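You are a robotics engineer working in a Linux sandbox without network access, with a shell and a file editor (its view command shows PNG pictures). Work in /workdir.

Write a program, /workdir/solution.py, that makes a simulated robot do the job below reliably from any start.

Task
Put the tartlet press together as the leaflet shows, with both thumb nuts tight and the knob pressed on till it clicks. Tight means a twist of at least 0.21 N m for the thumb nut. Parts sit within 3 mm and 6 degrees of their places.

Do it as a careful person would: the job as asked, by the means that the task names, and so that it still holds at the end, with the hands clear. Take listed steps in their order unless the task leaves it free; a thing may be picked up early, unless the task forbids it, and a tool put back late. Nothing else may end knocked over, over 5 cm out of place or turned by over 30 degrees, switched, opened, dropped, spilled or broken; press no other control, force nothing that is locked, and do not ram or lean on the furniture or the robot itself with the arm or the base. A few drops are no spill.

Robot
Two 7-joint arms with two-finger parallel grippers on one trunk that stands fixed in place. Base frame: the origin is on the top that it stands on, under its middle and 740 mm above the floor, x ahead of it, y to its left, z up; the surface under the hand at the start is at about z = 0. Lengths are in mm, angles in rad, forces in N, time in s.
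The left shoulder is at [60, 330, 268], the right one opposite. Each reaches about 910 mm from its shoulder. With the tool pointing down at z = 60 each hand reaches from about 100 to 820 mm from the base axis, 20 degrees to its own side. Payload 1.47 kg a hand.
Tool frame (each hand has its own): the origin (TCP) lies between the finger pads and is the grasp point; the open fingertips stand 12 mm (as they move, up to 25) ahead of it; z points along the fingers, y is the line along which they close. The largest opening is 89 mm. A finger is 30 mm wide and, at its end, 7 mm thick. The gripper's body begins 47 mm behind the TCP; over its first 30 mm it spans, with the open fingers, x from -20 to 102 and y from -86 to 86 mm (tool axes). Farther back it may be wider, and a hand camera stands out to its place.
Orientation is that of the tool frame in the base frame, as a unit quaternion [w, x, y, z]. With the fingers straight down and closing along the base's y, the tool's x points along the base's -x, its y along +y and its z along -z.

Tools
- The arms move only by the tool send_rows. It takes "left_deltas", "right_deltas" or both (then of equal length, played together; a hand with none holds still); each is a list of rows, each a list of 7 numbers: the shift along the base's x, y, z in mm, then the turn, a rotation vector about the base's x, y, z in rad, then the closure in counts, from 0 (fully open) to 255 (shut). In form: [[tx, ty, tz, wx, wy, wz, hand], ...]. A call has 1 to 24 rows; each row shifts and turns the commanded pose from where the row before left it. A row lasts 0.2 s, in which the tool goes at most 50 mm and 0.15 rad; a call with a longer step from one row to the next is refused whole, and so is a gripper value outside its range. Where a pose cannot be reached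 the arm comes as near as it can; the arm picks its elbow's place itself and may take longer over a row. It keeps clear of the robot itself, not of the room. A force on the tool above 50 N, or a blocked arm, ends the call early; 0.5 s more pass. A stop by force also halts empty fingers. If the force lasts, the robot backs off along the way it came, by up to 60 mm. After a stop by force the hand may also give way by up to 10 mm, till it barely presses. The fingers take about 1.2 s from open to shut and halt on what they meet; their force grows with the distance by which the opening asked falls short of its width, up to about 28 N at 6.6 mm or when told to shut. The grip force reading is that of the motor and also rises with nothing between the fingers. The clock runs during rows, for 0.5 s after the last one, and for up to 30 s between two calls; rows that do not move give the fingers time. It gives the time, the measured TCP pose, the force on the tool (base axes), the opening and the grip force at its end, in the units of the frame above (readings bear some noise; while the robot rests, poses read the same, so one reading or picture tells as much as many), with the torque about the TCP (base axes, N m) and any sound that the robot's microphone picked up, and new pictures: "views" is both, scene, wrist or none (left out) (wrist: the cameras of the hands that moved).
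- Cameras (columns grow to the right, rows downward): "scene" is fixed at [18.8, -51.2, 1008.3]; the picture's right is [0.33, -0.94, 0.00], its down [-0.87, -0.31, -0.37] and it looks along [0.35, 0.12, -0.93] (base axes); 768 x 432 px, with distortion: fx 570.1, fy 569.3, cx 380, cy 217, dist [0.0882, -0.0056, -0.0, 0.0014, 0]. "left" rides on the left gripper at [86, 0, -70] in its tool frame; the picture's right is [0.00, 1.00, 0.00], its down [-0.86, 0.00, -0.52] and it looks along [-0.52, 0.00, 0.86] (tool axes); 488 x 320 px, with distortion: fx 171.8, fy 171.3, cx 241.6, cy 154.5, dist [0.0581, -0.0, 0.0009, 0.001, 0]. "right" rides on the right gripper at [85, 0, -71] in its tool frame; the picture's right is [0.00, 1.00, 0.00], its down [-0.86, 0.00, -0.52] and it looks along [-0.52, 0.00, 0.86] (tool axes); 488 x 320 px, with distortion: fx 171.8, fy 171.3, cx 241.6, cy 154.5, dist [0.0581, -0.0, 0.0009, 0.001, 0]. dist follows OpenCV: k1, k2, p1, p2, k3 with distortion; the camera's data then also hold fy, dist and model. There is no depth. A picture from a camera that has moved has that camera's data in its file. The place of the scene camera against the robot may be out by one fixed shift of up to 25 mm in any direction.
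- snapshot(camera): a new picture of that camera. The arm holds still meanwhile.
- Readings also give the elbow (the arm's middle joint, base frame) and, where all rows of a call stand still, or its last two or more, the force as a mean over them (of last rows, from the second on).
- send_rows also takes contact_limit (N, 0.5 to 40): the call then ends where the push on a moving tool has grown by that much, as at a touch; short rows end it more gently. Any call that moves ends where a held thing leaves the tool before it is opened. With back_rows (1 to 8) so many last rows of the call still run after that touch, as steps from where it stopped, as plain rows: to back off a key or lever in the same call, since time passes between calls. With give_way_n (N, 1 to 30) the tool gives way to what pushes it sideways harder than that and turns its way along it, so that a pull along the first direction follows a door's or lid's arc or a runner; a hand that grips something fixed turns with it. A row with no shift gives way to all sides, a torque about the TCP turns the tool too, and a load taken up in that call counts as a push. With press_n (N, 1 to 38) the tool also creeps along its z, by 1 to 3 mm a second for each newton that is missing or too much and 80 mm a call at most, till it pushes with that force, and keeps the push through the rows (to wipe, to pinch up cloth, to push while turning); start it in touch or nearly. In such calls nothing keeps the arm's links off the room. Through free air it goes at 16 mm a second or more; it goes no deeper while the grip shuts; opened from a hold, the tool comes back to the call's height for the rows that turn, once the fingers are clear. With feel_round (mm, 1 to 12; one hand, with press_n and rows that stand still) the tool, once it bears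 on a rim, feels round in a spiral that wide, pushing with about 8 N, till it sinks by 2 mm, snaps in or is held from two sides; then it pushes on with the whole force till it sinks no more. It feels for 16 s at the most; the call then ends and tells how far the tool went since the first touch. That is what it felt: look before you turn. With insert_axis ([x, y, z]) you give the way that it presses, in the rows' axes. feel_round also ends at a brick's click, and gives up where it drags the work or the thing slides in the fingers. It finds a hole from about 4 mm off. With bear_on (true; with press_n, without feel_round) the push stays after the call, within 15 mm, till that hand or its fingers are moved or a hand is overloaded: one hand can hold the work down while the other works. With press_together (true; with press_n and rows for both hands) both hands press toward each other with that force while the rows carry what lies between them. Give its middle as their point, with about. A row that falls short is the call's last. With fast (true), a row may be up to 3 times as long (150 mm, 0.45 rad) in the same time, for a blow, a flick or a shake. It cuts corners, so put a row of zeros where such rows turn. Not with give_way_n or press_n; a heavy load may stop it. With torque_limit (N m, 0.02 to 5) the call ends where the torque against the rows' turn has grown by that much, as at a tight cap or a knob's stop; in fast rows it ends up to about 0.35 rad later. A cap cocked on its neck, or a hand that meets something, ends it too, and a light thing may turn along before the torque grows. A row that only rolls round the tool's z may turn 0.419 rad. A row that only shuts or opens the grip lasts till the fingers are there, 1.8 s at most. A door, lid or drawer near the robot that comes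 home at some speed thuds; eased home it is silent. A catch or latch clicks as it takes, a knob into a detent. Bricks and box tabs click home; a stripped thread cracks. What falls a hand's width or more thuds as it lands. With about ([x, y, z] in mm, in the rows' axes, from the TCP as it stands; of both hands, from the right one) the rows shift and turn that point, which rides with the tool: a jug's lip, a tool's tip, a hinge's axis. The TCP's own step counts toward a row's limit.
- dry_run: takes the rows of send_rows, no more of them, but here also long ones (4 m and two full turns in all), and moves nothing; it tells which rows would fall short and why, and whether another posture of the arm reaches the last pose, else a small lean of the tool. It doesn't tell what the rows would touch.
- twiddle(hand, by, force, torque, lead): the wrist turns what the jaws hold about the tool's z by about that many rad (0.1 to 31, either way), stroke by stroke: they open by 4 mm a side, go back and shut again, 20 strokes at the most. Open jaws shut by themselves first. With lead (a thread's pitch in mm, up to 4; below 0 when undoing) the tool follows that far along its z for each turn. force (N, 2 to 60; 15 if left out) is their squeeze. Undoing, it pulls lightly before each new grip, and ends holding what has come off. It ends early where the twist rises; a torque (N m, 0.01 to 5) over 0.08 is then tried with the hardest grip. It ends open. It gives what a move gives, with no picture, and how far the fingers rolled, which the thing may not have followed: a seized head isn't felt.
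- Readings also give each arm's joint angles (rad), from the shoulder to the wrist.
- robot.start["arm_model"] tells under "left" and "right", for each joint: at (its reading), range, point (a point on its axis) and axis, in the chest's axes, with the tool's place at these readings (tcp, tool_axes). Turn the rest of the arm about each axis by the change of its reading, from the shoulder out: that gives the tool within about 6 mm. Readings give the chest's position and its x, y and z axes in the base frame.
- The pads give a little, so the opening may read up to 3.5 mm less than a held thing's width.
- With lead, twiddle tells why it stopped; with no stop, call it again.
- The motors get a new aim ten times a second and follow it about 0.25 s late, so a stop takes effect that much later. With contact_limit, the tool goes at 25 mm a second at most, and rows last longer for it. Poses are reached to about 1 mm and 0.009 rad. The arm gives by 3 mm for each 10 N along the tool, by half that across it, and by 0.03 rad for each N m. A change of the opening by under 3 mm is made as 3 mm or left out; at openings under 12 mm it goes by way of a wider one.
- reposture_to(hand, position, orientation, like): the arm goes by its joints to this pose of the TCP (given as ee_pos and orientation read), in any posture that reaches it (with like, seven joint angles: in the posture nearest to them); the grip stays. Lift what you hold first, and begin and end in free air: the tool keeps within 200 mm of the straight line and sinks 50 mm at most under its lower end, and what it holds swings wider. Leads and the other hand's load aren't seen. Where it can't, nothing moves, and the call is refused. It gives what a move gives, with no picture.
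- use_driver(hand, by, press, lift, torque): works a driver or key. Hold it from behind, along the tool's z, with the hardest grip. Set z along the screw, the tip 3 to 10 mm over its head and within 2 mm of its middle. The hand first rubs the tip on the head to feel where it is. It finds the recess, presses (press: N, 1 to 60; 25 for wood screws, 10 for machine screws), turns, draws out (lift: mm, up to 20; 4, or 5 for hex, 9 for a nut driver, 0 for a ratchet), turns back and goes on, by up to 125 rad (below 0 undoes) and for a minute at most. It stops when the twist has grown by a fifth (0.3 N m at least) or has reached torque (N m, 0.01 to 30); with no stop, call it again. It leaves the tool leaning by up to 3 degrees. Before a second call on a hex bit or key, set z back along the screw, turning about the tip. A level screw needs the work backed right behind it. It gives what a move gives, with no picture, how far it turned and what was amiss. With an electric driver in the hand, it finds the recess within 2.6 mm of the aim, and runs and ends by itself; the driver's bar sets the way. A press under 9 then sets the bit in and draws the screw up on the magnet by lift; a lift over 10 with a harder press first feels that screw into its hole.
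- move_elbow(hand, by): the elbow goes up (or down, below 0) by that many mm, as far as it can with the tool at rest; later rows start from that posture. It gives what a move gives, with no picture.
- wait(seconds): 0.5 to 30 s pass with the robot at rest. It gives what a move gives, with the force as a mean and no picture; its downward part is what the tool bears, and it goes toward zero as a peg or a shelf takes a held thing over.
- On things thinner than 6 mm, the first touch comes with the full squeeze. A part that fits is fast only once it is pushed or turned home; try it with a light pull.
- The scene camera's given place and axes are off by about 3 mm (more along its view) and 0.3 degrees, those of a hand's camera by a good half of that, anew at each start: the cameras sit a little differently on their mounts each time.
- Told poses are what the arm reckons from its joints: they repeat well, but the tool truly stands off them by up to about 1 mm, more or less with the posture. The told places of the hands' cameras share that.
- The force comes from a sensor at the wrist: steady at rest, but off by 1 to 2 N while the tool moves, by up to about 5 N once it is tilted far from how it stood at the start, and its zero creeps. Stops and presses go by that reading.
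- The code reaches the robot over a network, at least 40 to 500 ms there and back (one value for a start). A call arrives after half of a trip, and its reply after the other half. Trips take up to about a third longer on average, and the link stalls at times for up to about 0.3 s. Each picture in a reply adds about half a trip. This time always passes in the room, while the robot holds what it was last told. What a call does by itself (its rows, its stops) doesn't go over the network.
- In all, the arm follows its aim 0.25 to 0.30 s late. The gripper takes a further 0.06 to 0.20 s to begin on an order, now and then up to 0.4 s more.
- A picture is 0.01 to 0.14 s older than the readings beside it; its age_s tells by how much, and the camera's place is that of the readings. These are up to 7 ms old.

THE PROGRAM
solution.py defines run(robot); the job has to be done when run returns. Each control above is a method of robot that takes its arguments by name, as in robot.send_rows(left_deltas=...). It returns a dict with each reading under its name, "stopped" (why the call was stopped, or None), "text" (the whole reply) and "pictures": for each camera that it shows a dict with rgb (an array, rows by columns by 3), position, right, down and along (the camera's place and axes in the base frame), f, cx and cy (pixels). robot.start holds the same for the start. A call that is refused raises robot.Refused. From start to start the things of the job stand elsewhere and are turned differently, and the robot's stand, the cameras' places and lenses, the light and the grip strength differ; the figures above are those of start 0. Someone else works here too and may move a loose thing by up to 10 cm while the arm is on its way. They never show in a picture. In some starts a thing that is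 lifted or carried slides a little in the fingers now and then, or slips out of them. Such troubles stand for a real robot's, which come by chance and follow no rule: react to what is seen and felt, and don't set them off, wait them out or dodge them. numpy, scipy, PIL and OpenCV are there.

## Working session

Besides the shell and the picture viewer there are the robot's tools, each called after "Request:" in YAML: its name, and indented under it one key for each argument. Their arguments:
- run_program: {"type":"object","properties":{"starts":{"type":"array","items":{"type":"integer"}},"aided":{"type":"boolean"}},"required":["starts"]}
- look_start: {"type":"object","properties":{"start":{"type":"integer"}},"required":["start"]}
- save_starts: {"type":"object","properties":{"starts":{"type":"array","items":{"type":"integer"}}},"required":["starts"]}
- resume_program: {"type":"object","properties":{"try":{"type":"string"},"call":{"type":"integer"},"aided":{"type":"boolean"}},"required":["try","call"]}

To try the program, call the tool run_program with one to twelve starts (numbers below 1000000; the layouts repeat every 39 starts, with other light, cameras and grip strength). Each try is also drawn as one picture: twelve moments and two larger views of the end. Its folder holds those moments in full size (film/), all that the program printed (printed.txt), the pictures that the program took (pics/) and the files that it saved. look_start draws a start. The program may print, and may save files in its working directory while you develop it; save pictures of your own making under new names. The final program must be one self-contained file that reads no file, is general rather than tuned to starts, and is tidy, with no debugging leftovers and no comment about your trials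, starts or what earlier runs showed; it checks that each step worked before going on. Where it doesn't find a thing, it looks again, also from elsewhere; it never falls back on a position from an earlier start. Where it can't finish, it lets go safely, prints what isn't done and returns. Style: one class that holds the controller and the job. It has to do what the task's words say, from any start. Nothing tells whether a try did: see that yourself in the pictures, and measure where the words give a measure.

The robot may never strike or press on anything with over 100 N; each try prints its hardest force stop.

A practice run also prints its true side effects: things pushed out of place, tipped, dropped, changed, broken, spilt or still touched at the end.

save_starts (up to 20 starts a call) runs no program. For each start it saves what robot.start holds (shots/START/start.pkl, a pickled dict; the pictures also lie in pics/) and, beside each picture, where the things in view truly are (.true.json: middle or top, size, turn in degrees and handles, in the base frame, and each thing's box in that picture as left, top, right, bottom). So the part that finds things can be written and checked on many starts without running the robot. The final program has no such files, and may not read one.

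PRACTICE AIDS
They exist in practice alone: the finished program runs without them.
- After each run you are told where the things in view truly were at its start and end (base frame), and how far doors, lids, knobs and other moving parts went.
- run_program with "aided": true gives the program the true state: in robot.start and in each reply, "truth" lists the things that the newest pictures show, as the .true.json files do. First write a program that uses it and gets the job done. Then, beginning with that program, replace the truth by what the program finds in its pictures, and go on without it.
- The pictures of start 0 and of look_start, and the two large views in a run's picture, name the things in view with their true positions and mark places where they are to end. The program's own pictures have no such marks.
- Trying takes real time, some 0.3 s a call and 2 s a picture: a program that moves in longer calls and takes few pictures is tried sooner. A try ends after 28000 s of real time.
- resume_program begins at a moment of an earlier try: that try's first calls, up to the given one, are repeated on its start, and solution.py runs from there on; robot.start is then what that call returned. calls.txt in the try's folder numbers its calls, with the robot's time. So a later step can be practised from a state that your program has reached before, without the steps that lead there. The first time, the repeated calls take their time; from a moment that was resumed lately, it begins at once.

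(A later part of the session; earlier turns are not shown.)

```bash
cd /workdir; cat > dev/show.sh <<'E'
sed -e "s/{'stopped in row.*//" -e 's/stopped in row \([0-9]*\) ([a-z]* hand): the force on the tool changed.*/TOUCH@\1/' -e 's/stopped in row \([0-9]*\) ([a-z]* hand): the torque grew.*/TWIST@\1/' -e "s/'//g" -e 's/  */ /g' $1/printed.txt | cut -c1-200
E
chmod +x dev/show.sh; dev/show.sh runs/007_start22 | grep -v "contact_limit.*w [0-9.]* $"; cat tmp/mock.txt
```

```text
[11|8] plan right [ 250. -150. 300.] yaw 0.5 lean 0.0 q [ 0.51 -0.78 0.17 2.47 0.12 1.44 0.12] rise 10 cost -1.1 
[14|11] plan right [ 200. -200. 300.] yaw -1.1 lean 0.0 q [ 0.68 -1.04 0.04 2.59 0.03 1.59 1.8 ] rise 10 cost -0.9 
[23|17] plan left [250. 150. 300.] yaw 0.5 lean 0.0 q [ 0.05 -0.89 0.47 2.45 0.36 1.53 0.84] rise 10 cost -1.1 
[26|19] plan left [220. 250. 300.] yaw -1.07 lean 0.0 q [ 0.14 -1.11 0.17 2.6 0.15 1.65 -0.84] rise 10 cost -0.8 
[28|22] plan left [300. 100. 300.] yaw -2.64 lean 0.0 q [ 0.36 -0.53 0.32 2.3 0.16 1.35 -2.04] rise 10 cost -1.3 
[34|26] plan left [200. 200. 300.] yaw 1.07 lean 0.0 q [ 0.38 -1.07 0.2 2.58 0.18 1.62 1.56] rise 10 cost -0.8 
[34|27] things [base, bridge, bush, die, knob, nut 1, nut 2, punch, rack, ring, sleeve 1, sleeve 2, tin]
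[36|29] plan left [344. 367. 30.] yaw 1.83 lean 0.0 q [ 0.19 -0.15 -0.36 2.9 -0.14 0.39 1.8 ] rise 190 cost -0.7 
[56|48] plan left [356. 201. 52.] yaw -0.0 lean -0.0 q [ 0.15 -0.12 0.27 2.77 0.07 0.49 0.36] rise 169 cost 0.5 
[62|58] {contact_limit: 4} [356. 200.7 56.5] F [0. 0.4 0. ] T [0.03 0.07 0.01] w 57.7 TOUCH@4
[65|62] {press_n: 6, feel_round: 5} [355. 201.3 51.6] F [ 0.4 -0.3 0.4] T [0.06 0.03 0.01] w 57.7 stopped in row 2 (left hand): it sank and bears again, or is held from two sides; the commanded pose i
die: stopped in row 2 (left hand): it sank and bears again, or is held from two sides; the commanded pose is now the measured one
[68|65] plan left [356. 201. 52.] yaw -0.0 lean -0.0 q [ 0.15 -0.12 0.27 2.77 0.07 0.49 0.36] rise 169 cost 0.5 
[68|66] SLID die [-0.6 -0. 30.6] [ 0.8 1.2 30.5] tilt 0 yaw 6.0
[74|73] {contact_limit: 4} [355.4 200.8 56.7] F [ 0.5 -0.1 -0.6] T [0.01 0.05 0.02] w 57.7 TOUCH@4
[82|82] {press_n: 6, feel_round: 5} [354.5 203.1 51.7] F [ 0.9 -1.3 0.7] T [0.07 0.06 0.03] w 57.7 stopped in row 2 (left hand): it sank and bears again, or is held from two sides; the commanded pose 
die: stopped in row 2 (left hand): it sank and bears again, or is held from two sides; the commanded pose is now the measured one
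[84|86] plan left [354. 201. 52.] yaw -0.0 lean -0.0 q [ 0.15 -0.12 0.27 2.77 0.07 0.49 0.36] rise 169 cost 0.5 
[89|94] {contact_limit: 4} [354.6 201.3 55.8] F [ 0.7 1.5 -0.8] T [-0.03 0.03 0.01] w 57.7 TOUCH@4
[95|103] {press_n: 6, feel_round: 5} [354.3 202.7 51.6] F [ 1. -0.8 0.8] T [0.02 0.07 0.01] w 57.7 stopped in row 2 (left hand): it sank and bears again, or is held from two sides; the commanded pose 
die: stopped in row 2 (left hand): it sank and bears again, or is held from two sides; the commanded pose is now the measured one
[98|107] plan left [354. 201. 52.] yaw -0.0 lean -0.0 q [ 0.15 -0.12 0.27 2.77 0.07 0.49 0.36] rise 169 cost 0.5 
[105|117] {contact_limit: 4} [355.1 200.7 56.1] F [0. 1.3 0. ] T [-0.02 0.06 -0.01] w 57.7 TOUCH@5
[112|126] {press_n: 6, feel_round: 5} [354.5 203.2 51.6] F [ 0.6 -0.7 0.9] T [0.04 0.08 0. ] w 57.7 stopped in row 2 (left hand): it sank and bears again, or is held from two sides; the commanded pose
die: stopped in row 2 (left hand): it sank and bears again, or is held from two sides; the commanded pose is now the measured one
[115|130] plan left [354. 201. 52.] yaw -0.0 lean -0.0 q [ 0.15 -0.12 0.27 2.77 0.07 0.49 0.36] rise 169 cost 0.5 
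[121|139] {contact_limit: 4} [354.6 201.5 51.5] F [0.2 0.2 1.1] T [0. 0.07 0. ] w 57.7 TOUCH@7
[124|141] FITTED die [(die, [0.0, 0.0, 21.0], 0)]
[127|144] plan left [561. 338. 36.] yaw -1.31 lean 0.0 q [-0.03 0.4 0.01 2.12 -0.01 0.62 -1.32] rise 190 cost -0.9 
[144|162] plan left [356. 201. 69.] yaw -2.88 lean -0.0 q [ 0.21 -0.18 0.22 2.76 0.07 0.56 -2.52] rise 157 cost 0.4 
[144|162] SLID tin [ 0.7 -0. 36.2] [-1.2 -1.3 36.9] tilt 0 yaw 230.0
[146|165] SLID tin [-1.2 -0. 36.9] [-0.8 -1.2 35.6] tilt 0 yaw 231.0
[152|170] {contact_limit: 4} [355.3 200.6 69.3] F [0.7 0.2 0.9] T [-0.04 0.08 0.02] w 54.0 TOUCH@6
[155|174] FITTED tin [(tin, [0.0, 1.4, 33.0], 0)]
[158|177] plan left [404. 528. 97.] yaw -1.05 lean 0.0 q [-0.18 -0.02 -0.34 2.49 -0.01 0.68 -1.56] rise 190 cost -1.3 
[175|196] plan left [355. 201. 132.] yaw -2.09 lean -0.0 q [ 0.11 -0.38 0.32 2.7 0.15 0.81 -1.8 ] rise 155 cost -1.0 
[175|197] SLID punch [ 0.1 0. 97.1] [-1.5 0. 96.3] tilt 0 yaw 248.0
[181|204] {contact_limit: 4} [354.3 199.6 132. ] F [0.4 0.3 0.6] T [0. 0.11 0.02] w 10.1 TOUCH@7
[184|208] FITTED punch [(punch, [0.7, 0.7, 35.0], 0)]
[187|212] plan left [554. 456. 89.] yaw 0.26 lean 0.0 q [ 0.13 0.34 -0.4 2.06 0.19 0.77 -0.12] rise 190 cost -1.2 
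[205|240] plan left [313. 156. 98.] yaw 0.52 lean -0.0 q [ 0.5 -0.33 0.12 2.79 0.06 0.68 1.08] rise 171 cost 2.0 
[212|254] {contact_limit: 4} [312.4 156.3 163.1] F [ 0.7 1.1 -0.8] T [0.01 0.04 0.02] w 19.3 TOUCH@10
[236|302] {press_n: 6, feel_round: 5} [312.6 157.9 98.2] F [-1.6 -4.5 2.1] T [-0.02 0.01 0.02] w 18.8 {the left tool went since the first touch: [-0.3, 1.6, -0.4]}
[238|304] {contact_limit: 4} [312.5 157.9 98.2] F [-0.7 -3. 0.5] T [0. 0.04 0.01] w 18.8 TOUCH@3
[240|308] FITTED sleeve 1 [(punch, [0.0, 0.0, 35.0], 0), (sleeve, [61.5, -1.4, 21.0], 0)]
[244|311] plan left [494. 403. 89.] yaw 1.31 lean 0.0 q [ 0.25 0.13 -0.41 2.34 0.08 0.69 1.08] rise 190 cost -1.2 
[260|331] plan left [397. 247. 98.] yaw 1.31 lean -0.0 q [ 0.29 -0.18 -0.05 2.66 -0.01 0.67 1.56] rise 171 cost 1.8 
[272|355] {contact_limit: 4} [397.1 246.5 108.4] F [ 0. 0.8 -1. ] T [-0.01 0.02 0.01] w 18.8 TOUCH@20
[280|367] {press_n: 6, feel_round: 5} [396.6 246.9 97.5] F [0.4 0.4 1.3] T [0. 0.02 0.01] w 18.8 stopped in row 2 (left hand): it sank and bears again, or is held from two sides; the commanded pose is
sleeve 2: stopped in row 2 (left hand): it sank and bears again, or is held from two sides; the commanded pose is now the measured one
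[283|372] plan left [397. 246. 98.] yaw 1.31 lean -0.0 q [ 0.29 -0.18 -0.04 2.66 -0.01 0.67 1.56] rise 171 cost 1.8 
[291|383] {contact_limit: 4} [396.9 246.2 143.4] F [ 0.1 0.2 -1.1] T [0.04 0.04 0.02] w 18.8 TOUCH@14
[306|409] {press_n: 6, feel_round: 5} [396.4 246.5 97.4] F [0.2 0.5 0.9] T [-0.01 0.08 0.02] w 18.8 stopped in row 2 (left hand): it sank and bears again, or is held from two sides; the commanded pose
sleeve 2: stopped in row 2 (left hand): it sank and bears again, or is held from two sides; the commanded pose is now the measured one
[308|415] plan left [397. 246. 98.] yaw 1.57 lean -0.0 q [ 0.19 -0.18 0.06 2.66 0.02 0.67 1.8 ] rise 171 cost 1.8 
[318|432] {contact_limit: 4} [397.2 246.1 141.2] F [ 0.2 0.9 -0.4] T [-0.02 0.03 0.01] w 18.8 TOUCH@15
[338|477] {press_n: 6, feel_round: 5} [397.3 246.4 96.9] F [0.1 1. 1. ] T [-0.05 0.09 0.02] w 18.8 stopped in row 2 (left hand): it sank and bears again, or is held from two sides; the commanded pose 
sleeve 2: stopped in row 2 (left hand): it sank and bears again, or is held from two sides; the commanded pose is now the measured one
[341|482] plan left [397. 246. 98.] yaw 1.57 lean -0.0 q [ 0.19 -0.18 0.06 2.66 0.02 0.67 1.8 ] rise 171 cost 1.8 
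[352|503] {contact_limit: 4} [396.5 247.6 96.9] F [0.4 0.3 0.9] T [-0.05 0.08 0.01] w 18.8 TOUCH@6
[355|508] FITTED sleeve 2 [(punch, [0.0, 1.4, 35.0], 0), (sleeve, [61.6, -0.0, 21.0], 0), (sleeve, [-62.2, 0.8, 21.0], 0)]
[359|511] plan left [ 261. -232. 27.] yaw -0.86 lean 0.0 q [ 0.89 0.73 0.41 1.67 -0.37 0.82 0.6 ] rise 190 cost -0.6 
[371|530] SLID bridge [ 0.1 -0. 27.9] [-0.4 2.2 27.9] tilt 0 yaw 180.0
[375|539] plan left [354. 202. 129.] yaw 0.82 lean 0.0 q [ 0.64 -0.37 -0.23 2.71 -0.12 0.8 1.32] rise 110 cost 0.1 
[375|540] SLID bridge [-0.4 0. 27.9] [-0.5 0.7 32.1] tilt 0 yaw -180.0
[387|562] {contact_limit: 4} [354.2 202.3 132.8] F [ 0. 0.6 -1.3] T [-0.1 -0.01 0.02] w 33.9 TOUCH@7
[389|566] FITTED bridge [(punch, [0.0, 1.4, 35.0], 0), (bridge, [0.0, 1.4, 101.0], 0)]
[395|574] plan left [429. 123. 27.] yaw -1.05 lean 0.0 q [ 0.69 0.24 -0.17 2.42 0.09 0.49 -0.6 ] rise 190 cost -0.7 
[413|602] plan left [311. 156. 144.] yaw 0.79 lean 0.01 q [ 0.94 -0.48 -0.34 2.73 -0.21 0.88 1.56] rise 75 cost 1.7 4.800000000000001
[413|603] SLID nut [ 0.6 0. 27. ] [-1.1 1. 27.6] tilt 0 yaw 83.0
[420|615] {contact_limit: 4} [312.2 157.7 152.6] F [ 1.2 1.6 -0.9] T [-0.02 0. 0.01] w 28.8 TOUCH@7
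[423|626] {torque_limit: 0.3, press_n: 3} [313.2 158.3 151.5] F [2.1 4.9 3.2] T [ 0.08 -0.04 0.05] w 28.3 
[434|648] {torque_limit: 0.3, press_n: 3} [313.2 157.9 150.1] F [3.1 0.9 0.6] T [ 0.02 -0.03 0.02] w 28.8 
[444|669] {torque_limit: 0.3, press_n: 3} [312.5 158.4 149.5] F [-0.1 3.3 1.8] T [-0.08 0.05 0.04] w 27.7 
[454|690] {torque_limit: 0.3, press_n: 3} [312.7 158.1 148.2] F [0. 4.7 4.5] T [0.02 0.07 0.04] w 28.8 
[465|711] {torque_limit: 0.3, press_n: 3} [312.5 158. 146.5] F [-0.9 1.1 3.7] T [-0.02 0.07 0.05] w 28.8 
[475|734] {torque_limit: 0.3, press_n: 3} [313.2 157.2 146.1] F [2.9 6.2 4.5] T [-0.09 0.17 0.04] w 27.7 
[486|758] {torque_limit: 0.3, press_n: 3} [313. 157.4 146.9] F [1.4 4.3 3.2] T [-0.02 0.03 0.04] w 28.8 
[496|783] {torque_limit: 0.3, press_n: 3} [312.9 157.7 147.1] F [0.5 0.2 1. ] T [-0.06 0.07 0.05] w 28.0 TWIST@12
[498|785] {torque_limit: 0.3} [312.8 157.8 147. ] F [0.5 0.8 0.9] T [-0.15 0.16 0.07] w 28.0 TWIST@3
[500|789] FITTED nut 1 [(punch, [0.0, 1.4, 35.0], 0), (nut, [61.6, -0.0, 117.0], 0)]
[505|797] plan left [339. -64. 27.] yaw -2.36 lean 0.0 q [ 1.28 0.4 -0.32 2.19 0.22 0.58 -1.56] rise 190 cost -1.2 
[524|830] plan left [396. 247. 144.] yaw 0.79 lean 0.0 q [ 1.02 -0.41 -0.77 2.59 -0.37 0.89 1.32] rise 75 cost 1.6 4.6000000000000005
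[524|831] SLID nut [ 0.8 -0. 27. ] [-1.7 1.2 26.7] tilt 0 yaw 108.0
[530|845] {contact_limit: 4} [397.2 248.9 152.1] F [0. 0.3 0.6] T [-0.03 0.06 0. ] w 27.7 TOUCH@8
[534|855] {torque_limit: 0.3, press_n: 3} [397.2 249.6 151.2] F [-0.2 4.4 1.3] T [-0.22 0.16 0.05] w 27.7 
[543|877] {torque_limit: 0.3, press_n: 3} [397.8 248.8 150.3] F [ 0.6 -0.9 1.5] T [-0.06 0.01 0. ] w 27.7 
[553|899] {torque_limit: 0.3, press_n: 3} [397.3 249. 148.8] F [-0.4 3.4 0.7] T [0.07 0.03 0.05] w 28.8 
[563|918] {torque_limit: 0.3, press_n: 3} [397.3 249.1 147.2] F [-2.5 4.2 3.7] T [0.11 0.02 0.03] w 28.8 
[574|939] {torque_limit: 0.3, press_n: 3} [396.7 249.5 146.9] F [-4.2 5.1 5.5] T [ 0.1 -0.01 0.04] w 27.7 
[584|957] {torque_limit: 0.3, press_n: 3} [397.1 249. 145.4] F [-0.4 4.7 2.5] T [-0.16 0.06 0.04] w 28.8 
[594|976] {torque_limit: 0.3, press_n: 3} [396.7 249.5 146.7] F [-3.7 3.3 5.3] T [ 0.1 0.04 -0.01] w 28.8 
[604|1001] {torque_limit: 0.3, press_n: 3} [396.7 249.4 147.1] F [-3.6 3.8 3.3] T [0.09 0.01 0.04] w 27.7 
[613|1024] {torque_limit: 0.3, press_n: 3} [397.1 248.2 145.5] F [0.2 0.6 0.4] T [-0.13 0.07 0.06] w 28.0 TWIST@6
[614|1027] {torque_limit: 0.3} [397.2 248.1 145.5] F [ 0.3 -0.3 0.4] T [-0.03 0.06 0.15] w 28.0 TWIST@3
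[617|1033] FITTED nut 2 [(punch, [0.0, 1.4, 35.0], 0), (nut, [61.6, -0.0, 117.0], 0), (nut, [-62.2, 0.8, 117.0], 0)]
[624|1042] plan left [113. 91. 38.] yaw -1.31 lean 0.0 q [-0.62 -0.43 1.73 2.6 -2.36 -0.62 2.28] rise 190 cost -0.5 
[639|1064] REFUSED it found no way there; nothing moved
[639|1064] REFUSED it found no way there; nothing moved
[648|1079] plan left [354. 202. 144.] yaw 0.79 lean 0.0 q [ 0.13 -0.41 0.29 2.68 0.15 0.85 1.08] rise 106 cost 0.2 
[657|1098] {contact_limit: 4} [353.8 201.5 153. ] F [0.7 0.4 0.2] T [-0.09 0.12 0.01] w 29.1 TOUCH@3
[664|1121] {press_n: 6, feel_round: 5} [353.3 200.8 143.5] F [0.6 0.8 0.8] T [-0.1 0.06 0. ] w 29.1 stopped in row 2 (left hand): it sank and bears again, or is held from two sides; the commanded pose
bush: stopped in row 2 (left hand): it sank and bears again, or is held from two sides; the commanded pose is now the measured one
[666|1127] plan left [354. 202. 144.] yaw 0.79 lean 0.0 q [ 0.13 -0.41 0.29 2.68 0.15 0.85 1.08] rise 106 cost 0.2 
[676|1143] {contact_limit: 4} [354.2 202.1 153.9] F [ 0. -0.1 0.2] T [-0.1 0.1 0.03] w 29.1 TOUCH@3
[679|1151] {press_n: 6, feel_round: 5} [353.4 202. 143.3] F [0.5 0.6 1.3] T [-0.15 0.12 0.02] w 29.1 stopped in row 2 (left hand): it sank and bears again, or is held from two sides; the commanded pos
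bush: stopped in row 2 (left hand): it sank and bears again, or is held from two sides; the commanded pose is now the measured one
[682|1157] plan left [354. 202. 144.] yaw 0.79 lean 0.0 q [ 0.13 -0.41 0.29 2.68 0.15 0.85 1.08] rise 106 cost 0.2 
[692|1176] {contact_limit: 4} [353.6 201.7 152.7] F [ 0.1 0.1 -0.1] T [-0.16 0.12 0.01] w 29.1 TOUCH@2
[698|1197] {press_n: 6, feel_round: 5} [352.8 201. 143.5] F [1.1 1.2 0.8] T [-0.08 0.08 0.02] w 29.1 stopped in row 2 (left hand): it sank and bears again, or is held from two sides; the commanded pos
bush: stopped in row 2 (left hand): it sank and bears again, or is held from two sides; the commanded pose is now the measured one
[701|1203] plan left [354. 202. 144.] yaw 0.79 lean 0.0 q [ 0.13 -0.41 0.29 2.68 0.15 0.85 1.08] rise 106 cost 0.2 
[712|1225] {contact_limit: 4} [353.4 201.7 143.5] F [0.4 0.6 0.9] T [-0.12 0.04 0.01] w 28.8 TOUCH@6
[715|1230] FITTED bush [(punch, [-0.7, 0.7, 35.0], 0), (bush, [-0.7, 0.7, 105.0], 0)]
[718|1233] plan left [ 270. -133. 27.] yaw -0.79 lean 0.0 q [ 0.71 0.49 0.45 2.08 -0.34 0.64 0.6 ] rise 190 cost -1.2 
[734|1256] plan left [354. 202. 156.] yaw -0.52 lean 0.0 q [ 0.39 -0.42 0.02 2.67 0.01 0.89 -0.12] rise 82 cost 0.1 
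[743|1269] {contact_limit: 4} [354.4 202.3 155.2] F [0.1 1. 1. ] T [-0.14 0.03 0.01] w 23.2 TOUCH@17
[745|1273] FITTED ring [(punch, [-0.7, 0.7, 35.0], 0), (ring, [0.0, 1.4, 128.0], 0)]
[757|1288] plan left [ 1. 120. 38.] yaw 2.09 lean 0.0 q [ 0.51 0.66 1.65 2.75 2.08 -0.78 2.04] rise 190 cost -0.1 
[770|1306] SLID knob [-0.5 0. 37.1] [-0.2 1.9 36.6] tilt 0 yaw -18.0
[778|1316] plan left [354. 202. 176.] yaw -2.62 lean 0.0 q [-0.88 0.49 1.62 2.16 2.58 -1.08 1.56] rise 72 cost -0.6 
[785|1335] {contact_limit: 4} [355.1 200.9 178. ] F [0.5 0.1 1.2] T [-0.05 0.01 0.01] w 41.7 TOUCH@6
[788|1339] FITTED knob [(punch, [-0.7, 0.7, 35.0], 0), (knob, [0.0, 0.0, 141.0], 0)]
[794|1348] {contact_limit: 4} [354.3 201.6 200.3] F [0.4 0.3 1.3] T [-0.06 0.06 0.01] w 0.0 TOUCH@13
[795|1353] {press_n: 10} [354.8 201.7 199.9] F [-0.2 0.3 9.9] T [-0.07 0.08 0.01] w 0.0 
[797|1358] {press_n: 16} [354.8 201.4 199.7] F [-0.1 0.9 15.2] T [-0.11 0.05 0.01] w 0.0 
[798|1361] {press_n: 22} [355.3 200.3 198.6] F [-0.8 1.4 23. ] T [-0.07 0.1 0.01] w 0.0 {heard: snap}
[800|1366] {press_n: 28} [355.1 200.5 198.5] F [-0.7 1.4 27.9] T [-0.1 0.07 0.01] w 0.0 
[801|1371] {press_n: 34} [355.3 200.4 198.4] F [-1.6 1.9 33.2] T [-0.11 0.12 0.01] w 0.0 
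[803|1377] {press_n: 38} [355.3 200.3 198.4] F [-2.1 2.5 38. ] T [-0.08 0.12 0.01] w 0.0 
[805|1382] FITTED knob [(punch, [-0.6, 2.1, 35.0], 0), (knob, [-0.6, 2.1, 140.0], 0)]
[805|1382] end
Traceback (most recent call last):
  File "/workdir/tmp/../dev/mock.py", line 3, in <module>
    S=importlib.import_module(os.environ.get('MOD','solution'));globals().update({k:v for k,v in vars(S).items() if not k.startswith('__')})
ModuleNotFoundError: No module named 'solm'
```

```bash
cd /workdir && dev/show.sh runs/007_start4 | grep -v "contact_limit.*w [0-9.]* $" | grep -v "torque_limit.*w [0-9.]* $"; echo; dev/show.sh runs/007_start0 | grep -E "SLID|MOVED|feel|:  *the|REF|off"; tail -12 runs/007_start4/calls.txt | cut -c1-300
```

```text
[9|5] plan right [ 250. -150. 300.] yaw 0.5 lean 0.0 q [ 0.94 -0.77 -0.13 2.47 -0.09 1.44 0.36] rise 10 cost -1.1 
[11|8] plan right [ 200. -200. 300.] yaw -1.1 lean 0.0 q [ 0.68 -1.04 0.04 2.59 0.03 1.59 1.8 ] rise 10 cost -0.9 
[19|14] plan left [250. 150. 300.] yaw 0.5 lean 0.0 q [ 0.05 -0.89 0.47 2.45 0.36 1.53 0.84] rise 10 cost -1.1 
[22|16] plan left [220. 250. 300.] yaw -1.07 lean 0.0 q [ 0.14 -1.11 0.17 2.6 0.15 1.65 -0.84] rise 10 cost -0.8 
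[24|18] plan left [300. 100. 300.] yaw -2.64 lean 0.0 q [ 0.36 -0.53 0.32 2.3 0.16 1.35 -2.04] rise 10 cost -1.3 
[30|22] plan left [200. 200. 300.] yaw 1.07 lean 0.0 q [ 0.38 -1.07 0.2 2.58 0.18 1.62 1.56] rise 10 cost -0.8 
[30|23] things [base, bridge, bush, die, knob, nut 1, nut 2, punch, rack, ring, sleeve 1, sleeve 2, tin]
[36|28] plan left [125. 515. 30.] yaw 2.62 lean 0.0 q [ 0.51 -0.34 -1.49 2.77 2.41 -0.52 -0.84] rise 190 cost -0.9 
[56|51] plan left [160. 122. 52.] yaw 0.26 lean -0.0 q [-0.23 0.45 1.61 2.65 2.37 -0.67 -0.84] rise 169 cost 0.5 
[62|61] {contact_limit: 4} [159.9 122.3 56.8] F [1. 0.2 0.1] T [-0.01 0.05 0. ] w 57.6 TOUCH@4
[68|69] {press_n: 6, feel_round: 5} [162.1 123. 51.5] F [-0.6 -0.3 0.4] T [-0.01 -0.01 0. ] w 57.6 stopped in row 2 (left hand): it sank and bears again, or is held from two sides; the commanded pose 
die: stopped in row 2 (left hand): it sank and bears again, or is held from two sides; the commanded pose is now the measured one
[70|72] plan left [160. 122. 52.] yaw 0.26 lean -0.0 q [-0.23 0.45 1.61 2.65 2.37 -0.67 -0.84] rise 169 cost 0.5 
[76|81] {contact_limit: 4} [161.1 122. 56.2] F [ 0.1 0. -1. ] T [0. 0.02 0. ] w 57.6 TOUCH@4
[82|88] {press_n: 6, feel_round: 5} [162.3 123.2 51.4] F [-0.5 -0.1 0.5] T [ 0. -0.02 0.01] w 57.6 stopped in row 2 (left hand): it sank and bears again, or is held from two sides; the commanded pose 
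die: stopped in row 2 (left hand): it sank and bears again, or is held from two sides; the commanded pose is now the measured one
[84|92] plan left [160. 122. 52.] yaw 0.26 lean -0.0 q [-0.23 0.45 1.61 2.65 2.37 -0.67 -0.84] rise 169 cost 0.5 
[89|100] {contact_limit: 4} [160. 121.5 57. ] F [ 0.9 0.4 -0.3] T [-0.02 0.06 0. ] w 57.6 TOUCH@4
[96|110] {press_n: 6, feel_round: 5} [162.5 122.4 51.4] F [-0.2 0. 0.4] T [ 0.01 -0.01 0.01] w 57.6 stopped in row 2 (left hand): it sank and bears again, or is held from two sides; the commanded pose
die: stopped in row 2 (left hand): it sank and bears again, or is held from two sides; the commanded pose is now the measured one
[98|114] plan left [160. 122. 52.] yaw 0.26 lean -0.0 q [-0.23 0.45 1.61 2.65 2.37 -0.67 -0.84] rise 169 cost 0.5 
[100|118] SLID die [-0.1 -0. 30.6] [-1.9 0.2 30. ] tilt 0 yaw -27.0
[105|124] {contact_limit: 4} [162.3 122. 51.4] F [0.2 0.2 0.3] T [ 0. -0.03 0. ] w 57.6 TOUCH@6
[108|127] FITTED die [(die, [-0.4, -1.4, 21.0], 0)]
[111|129] plan left [424. 333. 36.] yaw 3.14 lean 0.0 q [-0.82 0.71 1.09 2.15 2.25 -0.84 0.84] rise 190 cost -0.7 
[124|143] plan left [160. 122. 70.] yaw 0.52 lean 0.0 q [-0.32 0.47 1.72 2.63 2.4 -0.74 -0.6 ] rise 157 cost 0.5 
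[130|149] {contact_limit: 4} [159.9 122. 69.3] F [ 0.1 -0.1 1.1] T [ 0.04 -0.02 0.01] w 53.2 TOUCH@6
[132|152] FITTED tin [(tin, [0.0, 0.0, 33.0], 0)]
[140|159] plan left [201. 346. 97.] yaw 1.05 lean 0.0 q [ 0.76 -0.52 -0.61 2.87 2.72 -0.76 -1.56] rise 190 cost -0.0 
[155|178] plan left [160. 122. 132.] yaw 1.31 lean 0.0 q [ 2.43 -0.4 -1.06 2.53 2.68 -0.86 -0.12] rise 155 cost -0.7 
[163|189] {contact_limit: 4} [160.1 122. 131.4] F [ 0. -0.1 0.6] T [ 0.02 -0.01 0. ] w 10.0 TOUCH@7
[165|192] FITTED punch [(punch, [0.0, 0.0, 35.0], 0)]
[170|197] plan left [238. 514. 89.] yaw 1.05 lean 0.0 q [ 0.93 -0.34 -1.53 2.49 2.62 -0.74 -2.28] rise 190 cost -0.7 
[187|218] plan left [190. 176. 98.] yaw 0.52 lean -0.01 q [ 2.14 -0.41 -1.03 2.68 2.63 -0.75 -1.08] rise 171 cost 2.2 
[199|243] {contact_limit: 4} [189.8 176. 103.5] F [ 0.4 0.1 -1.1] T [ 0.02 -0.05 0. ] w 19.6 TOUCH@3
[210|268] {press_n: 6, feel_round: 5} [191.9 177.7 97.5] F [-0.3 -0.2 0.3] T [ 0.05 -0.03 0. ] w 18.8 stopped in row 2 (left hand): it sank and bears again, or is held from two sides; the commanded po
sleeve 1: stopped in row 2 (left hand): it sank and bears again, or is held from two sides; the commanded pose is now the measured one
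[212|273] plan left [190. 176. 98.] yaw 0.52 lean -0.01 q [ 2.14 -0.41 -1.03 2.68 2.63 -0.75 -1.08] rise 171 cost 2.2 
[212|274] SLID sleeve [ 0.7 -0. 76.7] [-1.4 -0.3 77.1] tilt 0 yaw -144.0
[224|292] {contact_limit: 4} [191.4 176.8 97.6] F [-0.3 0.3 0.5] T [ 0.03 -0.05 0. ] w 18.8 TOUCH@7
[227|295] FITTED sleeve 1 [(punch, [0.0, 0.0, 35.0], 0), (sleeve, [61.8, -0.1, 21.0], 0)]
[231|299] plan left [230. 434. 89.] yaw 0.79 lean 0.0 q [ 0.69 -0.36 -1.02 2.69 2.66 -0.71 -2.28] rise 190 cost -0.7 
[245|317] REFUSED it found no way there; nothing moved
[245|317] REFUSED it found no way there; nothing moved
[254|331] plan left [130. 68. 98.] yaw -2.62 lean 0.0 q [ 0.89 -0.52 0.48 2.89 0.34 0.75 -1.56] rise 171 cost 2.3 
[254|332] SLID sleeve [-0.3 0. 77.4] [-1.9 0. 79.3] tilt 4 yaw 216.0
[255|335] SLID sleeve [-1.9 0. 79.3] [-1.2 0.5 79.4] tilt 4 yaw 216.0
[263|352] {contact_limit: 4} [129.5 67.2 134. ] F [-0.1 0. -1.1] T [ 0.01 -0.03 -0.01] w 18.8 TOUCH@17
[272|367] {press_n: 6, feel_round: 5} [130.4 67.5 100.2] F [-0.4 0.1 0.3] T [ 0.02 0.02 -0.01] w 18.8 stopped in row 2 (left hand): it sank and bears again, or is held from two sides; the commanded po
sleeve 2: stopped in row 2 (left hand): it sank and bears again, or is held from two sides; the commanded pose is now the measured one
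[275|371] plan left [128. 67. 100.] yaw -2.62 lean 0.0 q [ 0.89 -0.53 0.49 2.89 0.35 0.76 -1.56] rise 171 cost 2.0 
[283|383] {contact_limit: 4} [128.8 67.2 155.6] F [ 0.9 0.1 -1.4] T [ 0. -0.06 -0.01] w 18.8 TOUCH@12
[308|427] {press_n: 6, feel_round: 5} [127.9 67.5 99.6] F [9.3 1.7 5.2] T [ 0.02 -0.17 0. ] w 18.8 {the left tool went since the first touch: [-1.3, 0.6, -0.6]}
[309|430] {contact_limit: 4} [127.9 67.5 99.5] F [ 3.8 -1.5 -1.2] T [ 0.02 -0.04 -0.01] w 18.8 TOUCH@2
[312|435] FITTED sleeve 2 [(punch, [-1.4, 0.4, 35.0], 0), (sleeve, [61.8, -0.1, 21.0], 0), (sleeve, [-62.7, 1.8, 21.0], 0)]
[314|437] plan left [399. 96. 27.] yaw -3.11 lean 0.0 q [ 0.66 0.21 -0.05 2.46 0.02 0.47 -2.52] rise 190 cost -1.1 
[328|455] REFUSED it found no way there; nothing moved
[328|456] REFUSED it found no way there; nothing moved
[335|468] plan left [160. 122. 128.] yaw 1.06 lean 0.0 q [-0.21 -0.4 1.09 2.54 -2.67 -0.86 -1.56] rise 110 cost 0.3 
[346|491] {contact_limit: 4} [160.2 122.2 128.4] F [-0.1 0. -1.7] T [ 0.01 -0.03 -0.01] w 34.0 TOUCH@7
[348|495] FITTED bridge [(punch, [-1.4, 0.4, 35.0], 0), (bridge, [0.0, 0.0, 101.0], 0)]
[354|503] plan left [ 52. -74. 31.] yaw -0.79 lean -0.3 q [ 0.67 0.44 0.83 2.28 -0.17 0.8 0.84] rise 190 cost -0.2 
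[370|530] plan left [360. 90. 31.] yaw -0.26 lean -0.3 q [0.26 0.3 0.36 2.3 0. 0.85 0.36] rise 150 cost -1.1 
[374|539] {contact_limit: 3} [359.7 88.9 30.7] F [-0.2 0.5 1. ] T [-0.05 -0.04 0. ] w 28.4 TOUCH@9
[380|548] plan left [360. 90. 27.] yaw 0.79 lean 0.0 q [ 0.26 0.15 0.4 2.56 -0.14 0.44 1.56] rise 190 cost -1.2 
[396|572] REFUSED it found no way there; nothing moved
[396|573] REFUSED it found no way there; nothing moved
[403|588] plan left [191. 176. 144.] yaw -2.09 lean -0.0 q [ 1.97 -0.47 -0.83 2.61 2.7 -0.91 2.52] rise 75 cost 2.9 2.8000000000000003
[407|598] {contact_limit: 4} [191.1 175.9 157.9] F [-0.1 -0.1 0. ] T [ 0.04 -0.03 -0.01] w 27.6 TOUCH@7
[520|824] {torque_limit: 0.3, press_n: 3} [191. 175.5 146.5] F [-1.1 -0.3 0.6] T [ 0.06 -0.06 0.04] w 27.6 TWIST@5
[521|828] {torque_limit: 0.3} [191.2 175.4 146.5] F [ 0.1 -0.2 0.8] T [ 0.04 -0.04 -0.04] w 27.6 TWIST@3
[523|833] FITTED nut 1 [(punch, [-1.4, 0.4, 35.0], 0), (nut, [61.8, 1.0, 117.0], 0)]
[531|844] plan left [296. 16. 27.] yaw 0.0 lean 0.0 q [ 1.25 0.17 -0.31 2.53 0.12 0.45 0.84] rise 190 cost -1.2 
[546|871] plan left [129. 68. 144.] yaw -1.57 lean -0.0 q [ 1.14 -0.61 0.18 2.83 0.13 0.92 -0.36] rise 75 cost 6.2 1.2000000000000002
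[552|884] {contact_limit: 4} [129.2 68.4 151.2] F [-0.4 0.4 0.1] T [ 0.05 -0.05 0. ] w 28.8 TOUCH@7
[743|1227] {torque_limit: 0.3, press_n: 3} [129.1 68. 147. ] F [-0.1 -1.5 0.6] T [ 0.06 -0.07 0.02] w 28.0 TWIST@3
[744|1229] {torque_limit: 0.3} [129.1 68. 147. ] F [-0.8 -0.5 1.3] T [ 0.12 -0.03 0.17] w 28.0 TWIST@2
[746|1233] FITTED nut 2 [(punch, [-1.4, 0.4, 35.0], 0), (nut, [61.8, 1.0, 117.0], 0), (nut, [-62.3, -0.2, 117.0], 0)]
[752|1239] plan left [29. 79. 38.] yaw 1.05 lean 0.0 q [ 0.69 -0.66 1.26 2.93 1.03 0.75 2.04] rise 190 cost 4.8 
[765|1257] plan left [160. 122. 143.] yaw 1.05 lean 0.0 q [ 0.95 -0.82 0.19 2.94 0.16 1.02 2.04] rise 106 cost 1.0 
[776|1275] {contact_limit: 4} [160.1 121.6 143.4] F [-0.5 -0.2 1.2] T [ 0.07 -0.04 0. ] w 30.0 TOUCH@6
[778|1278] FITTED bush [(punch, [0.0, 0.0, 35.0], 0), (bush, [0.0, 0.0, 105.0], 0)]
[781|1282] plan left [416. -11. 27.] yaw 1.05 lean 0.0 q [ 0.79 0.4 -0.02 2.15 0.02 0.59 1.8 ] rise 190 cost -1.2 
[797|1305] plan left [160. 122. 156.] yaw 0.79 lean 0.0 q [ 0.98 -0.84 0.15 2.92 0.13 1.06 1.8 ] rise 82 cost 0.9 
[803|1319] {contact_limit: 4} [160.5 121.3 155.7] F [-0.4 -0.1 1.3] T [ 0.03 -0.04 0.02] w 23.6 TOUCH@17
[806|1325] FITTED ring [(punch, [0.0, 0.0, 35.0], 0), (ring, [-0.9, -0.5, 128.0], 0)]
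[808|1329] plan left [ 173. -151. 38.] yaw 0.26 lean 0.0 q [ 0.93 0.42 0.41 2.14 -0.28 0.63 1.8 ] rise 190 cost -1.2 
[824|1352] plan left [160. 122. 177.] yaw 1.05 lean 0.0 q [ 0.94 -0.87 0.17 2.87 0.14 1.14 2.04] rise 72 cost -0.3 
[831|1365] {contact_limit: 4} [161. 121. 178.4] F [-0.6 -0.1 2. ] T [ 0.06 -0.03 0.01] w 41.2 TOUCH@7
[833|1369] FITTED knob [(punch, [0.0, 0.0, 35.0], 0), (knob, [0.0, 0.0, 141.0], 0)]
[839|1380] {contact_limit: 4} [160.7 120.8 200.2] F [-0.5 -0.2 1.7] T [ 0.04 -0.08 0.01] w 0.0 TOUCH@13
[841|1385] {press_n: 10} [160.6 119.9 199.9] F [-0.5 0.8 9.9] T [ 0.11 -0.09 0.02] w 0.0 
[842|1389] {press_n: 16} [160.6 119.5 199.7] F [-1. 1.8 15.8] T [ 0.17 -0.09 0.01] w 0.0 
[844|1394] {press_n: 22} [161. 119.5 198.7] F [-2.4 4.8 22.5] T [ 0.28 -0.05 0.01] w 0.0 {heard: snap}
[845|1397] {press_n: 28} [161.2 119.1 198.6] F [-3.4 7.3 28.8] T [ 0.37 -0.02 0.01] w 0.0 
[846|1401] {press_n: 34} [161.4 118.7 198.5] F [-4.4 7.8 32.7] T [0.42 0. 0.01] w 0.0 
[848|1406] {press_n: 38} [161.2 118.4 198.5] F [-3.5 9.2 36.5] T [ 0.52 -0.08 0.02] w 0.0 
[849|1408] {} [160.7 118.8 199.1] F [-0.6 -0.4 2. ] T [ 0.05 -0.08 0.01] w 0.0 stopped in row 2 (left hand): the force on the tool passed its limit at 50 N (the readings are from after the {stops so f
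[849|1408] end
Traceback (most recent call last):
 File "solution.py", line 835, in run
 try: b.run();b.knob()
 ~~~~~~^^
 File "solution.py", line 832, in knob
 s.back_off(60);s.grip(60);s.see_fitted(knob)
 ~~~~~~~~~~^^^^
 File "solution.py", line 400, in back_off
 self.move(p - distance * R[:, 2])
 ~~~~~~~~~^^^^^^^^^^^^^^^^^^^^^^^^
 File "solution.py", line 388, in move
 return self.rows(count, (p - here) / count, turn / count, **options)
 ~~~~~~~~~^^^^^^^^^^^^^^^^^^^^^^^^^^^^^^^^^^^^^^^^^^^^^^^^^^^^
 File "solution.py", line 379, in rows
 if self.command(self.robot.send_rows, **{f{self.hand}_deltas: [row] * min(24, count - done)}, **options):
 ~~~~~~~~~~~~^^^^^^^^^^^^^^^^^^^^^^^^^^^^^^^^^^^^^^^^^^^^^^^^^^^^^^^^^^^^^^^^^^^^^^^^^^^^^^^^^^^^^^^^^^^
 File "solution.py", line 741, in command
 try: return super().command(control,**k)
 ~~~~~~~~~~~~~~~^^^^^^^^^^^^^
 File "solution.py", line 372, in command
 raise RuntimeError(stopped)
RuntimeError: stopped in row 2 (left hand): the force on the tool passed its limit at 50 N (the readings are from after the stop); the commanded pose is now the measured one

[50|44] REFUSED it found no way there; nothing moved
[142|149] REFUSED it found no way there; nothing moved
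[142|149] REFUSED it found no way there; nothing moved
[170|191] {press_n: 6, feel_round: 5} [265.5 109.8 97.6] F [0.9 1.1 0.7] T [ 0. -0.09 0.01] w 18.8 stopped in row 2 (left hand): it sank and bears again, or is held from two sides; the commanded pose 
[207|246] REFUSED it found no way there; nothing moved
[207|247] REFUSED it found no way there; nothing moved
647 833.4 s send_rows
648 833.4 s snapshot
649 835.1 s send_rows
650 836.0 s send_rows
651 839.4 s send_rows
652 840.8 s send_rows
653 842.2 s send_rows
654 843.6 s send_rows
655 845.0 s send_rows
656 846.5 s send_rows
657 847.9 s send_rows
658 848.7 s send_rows
```

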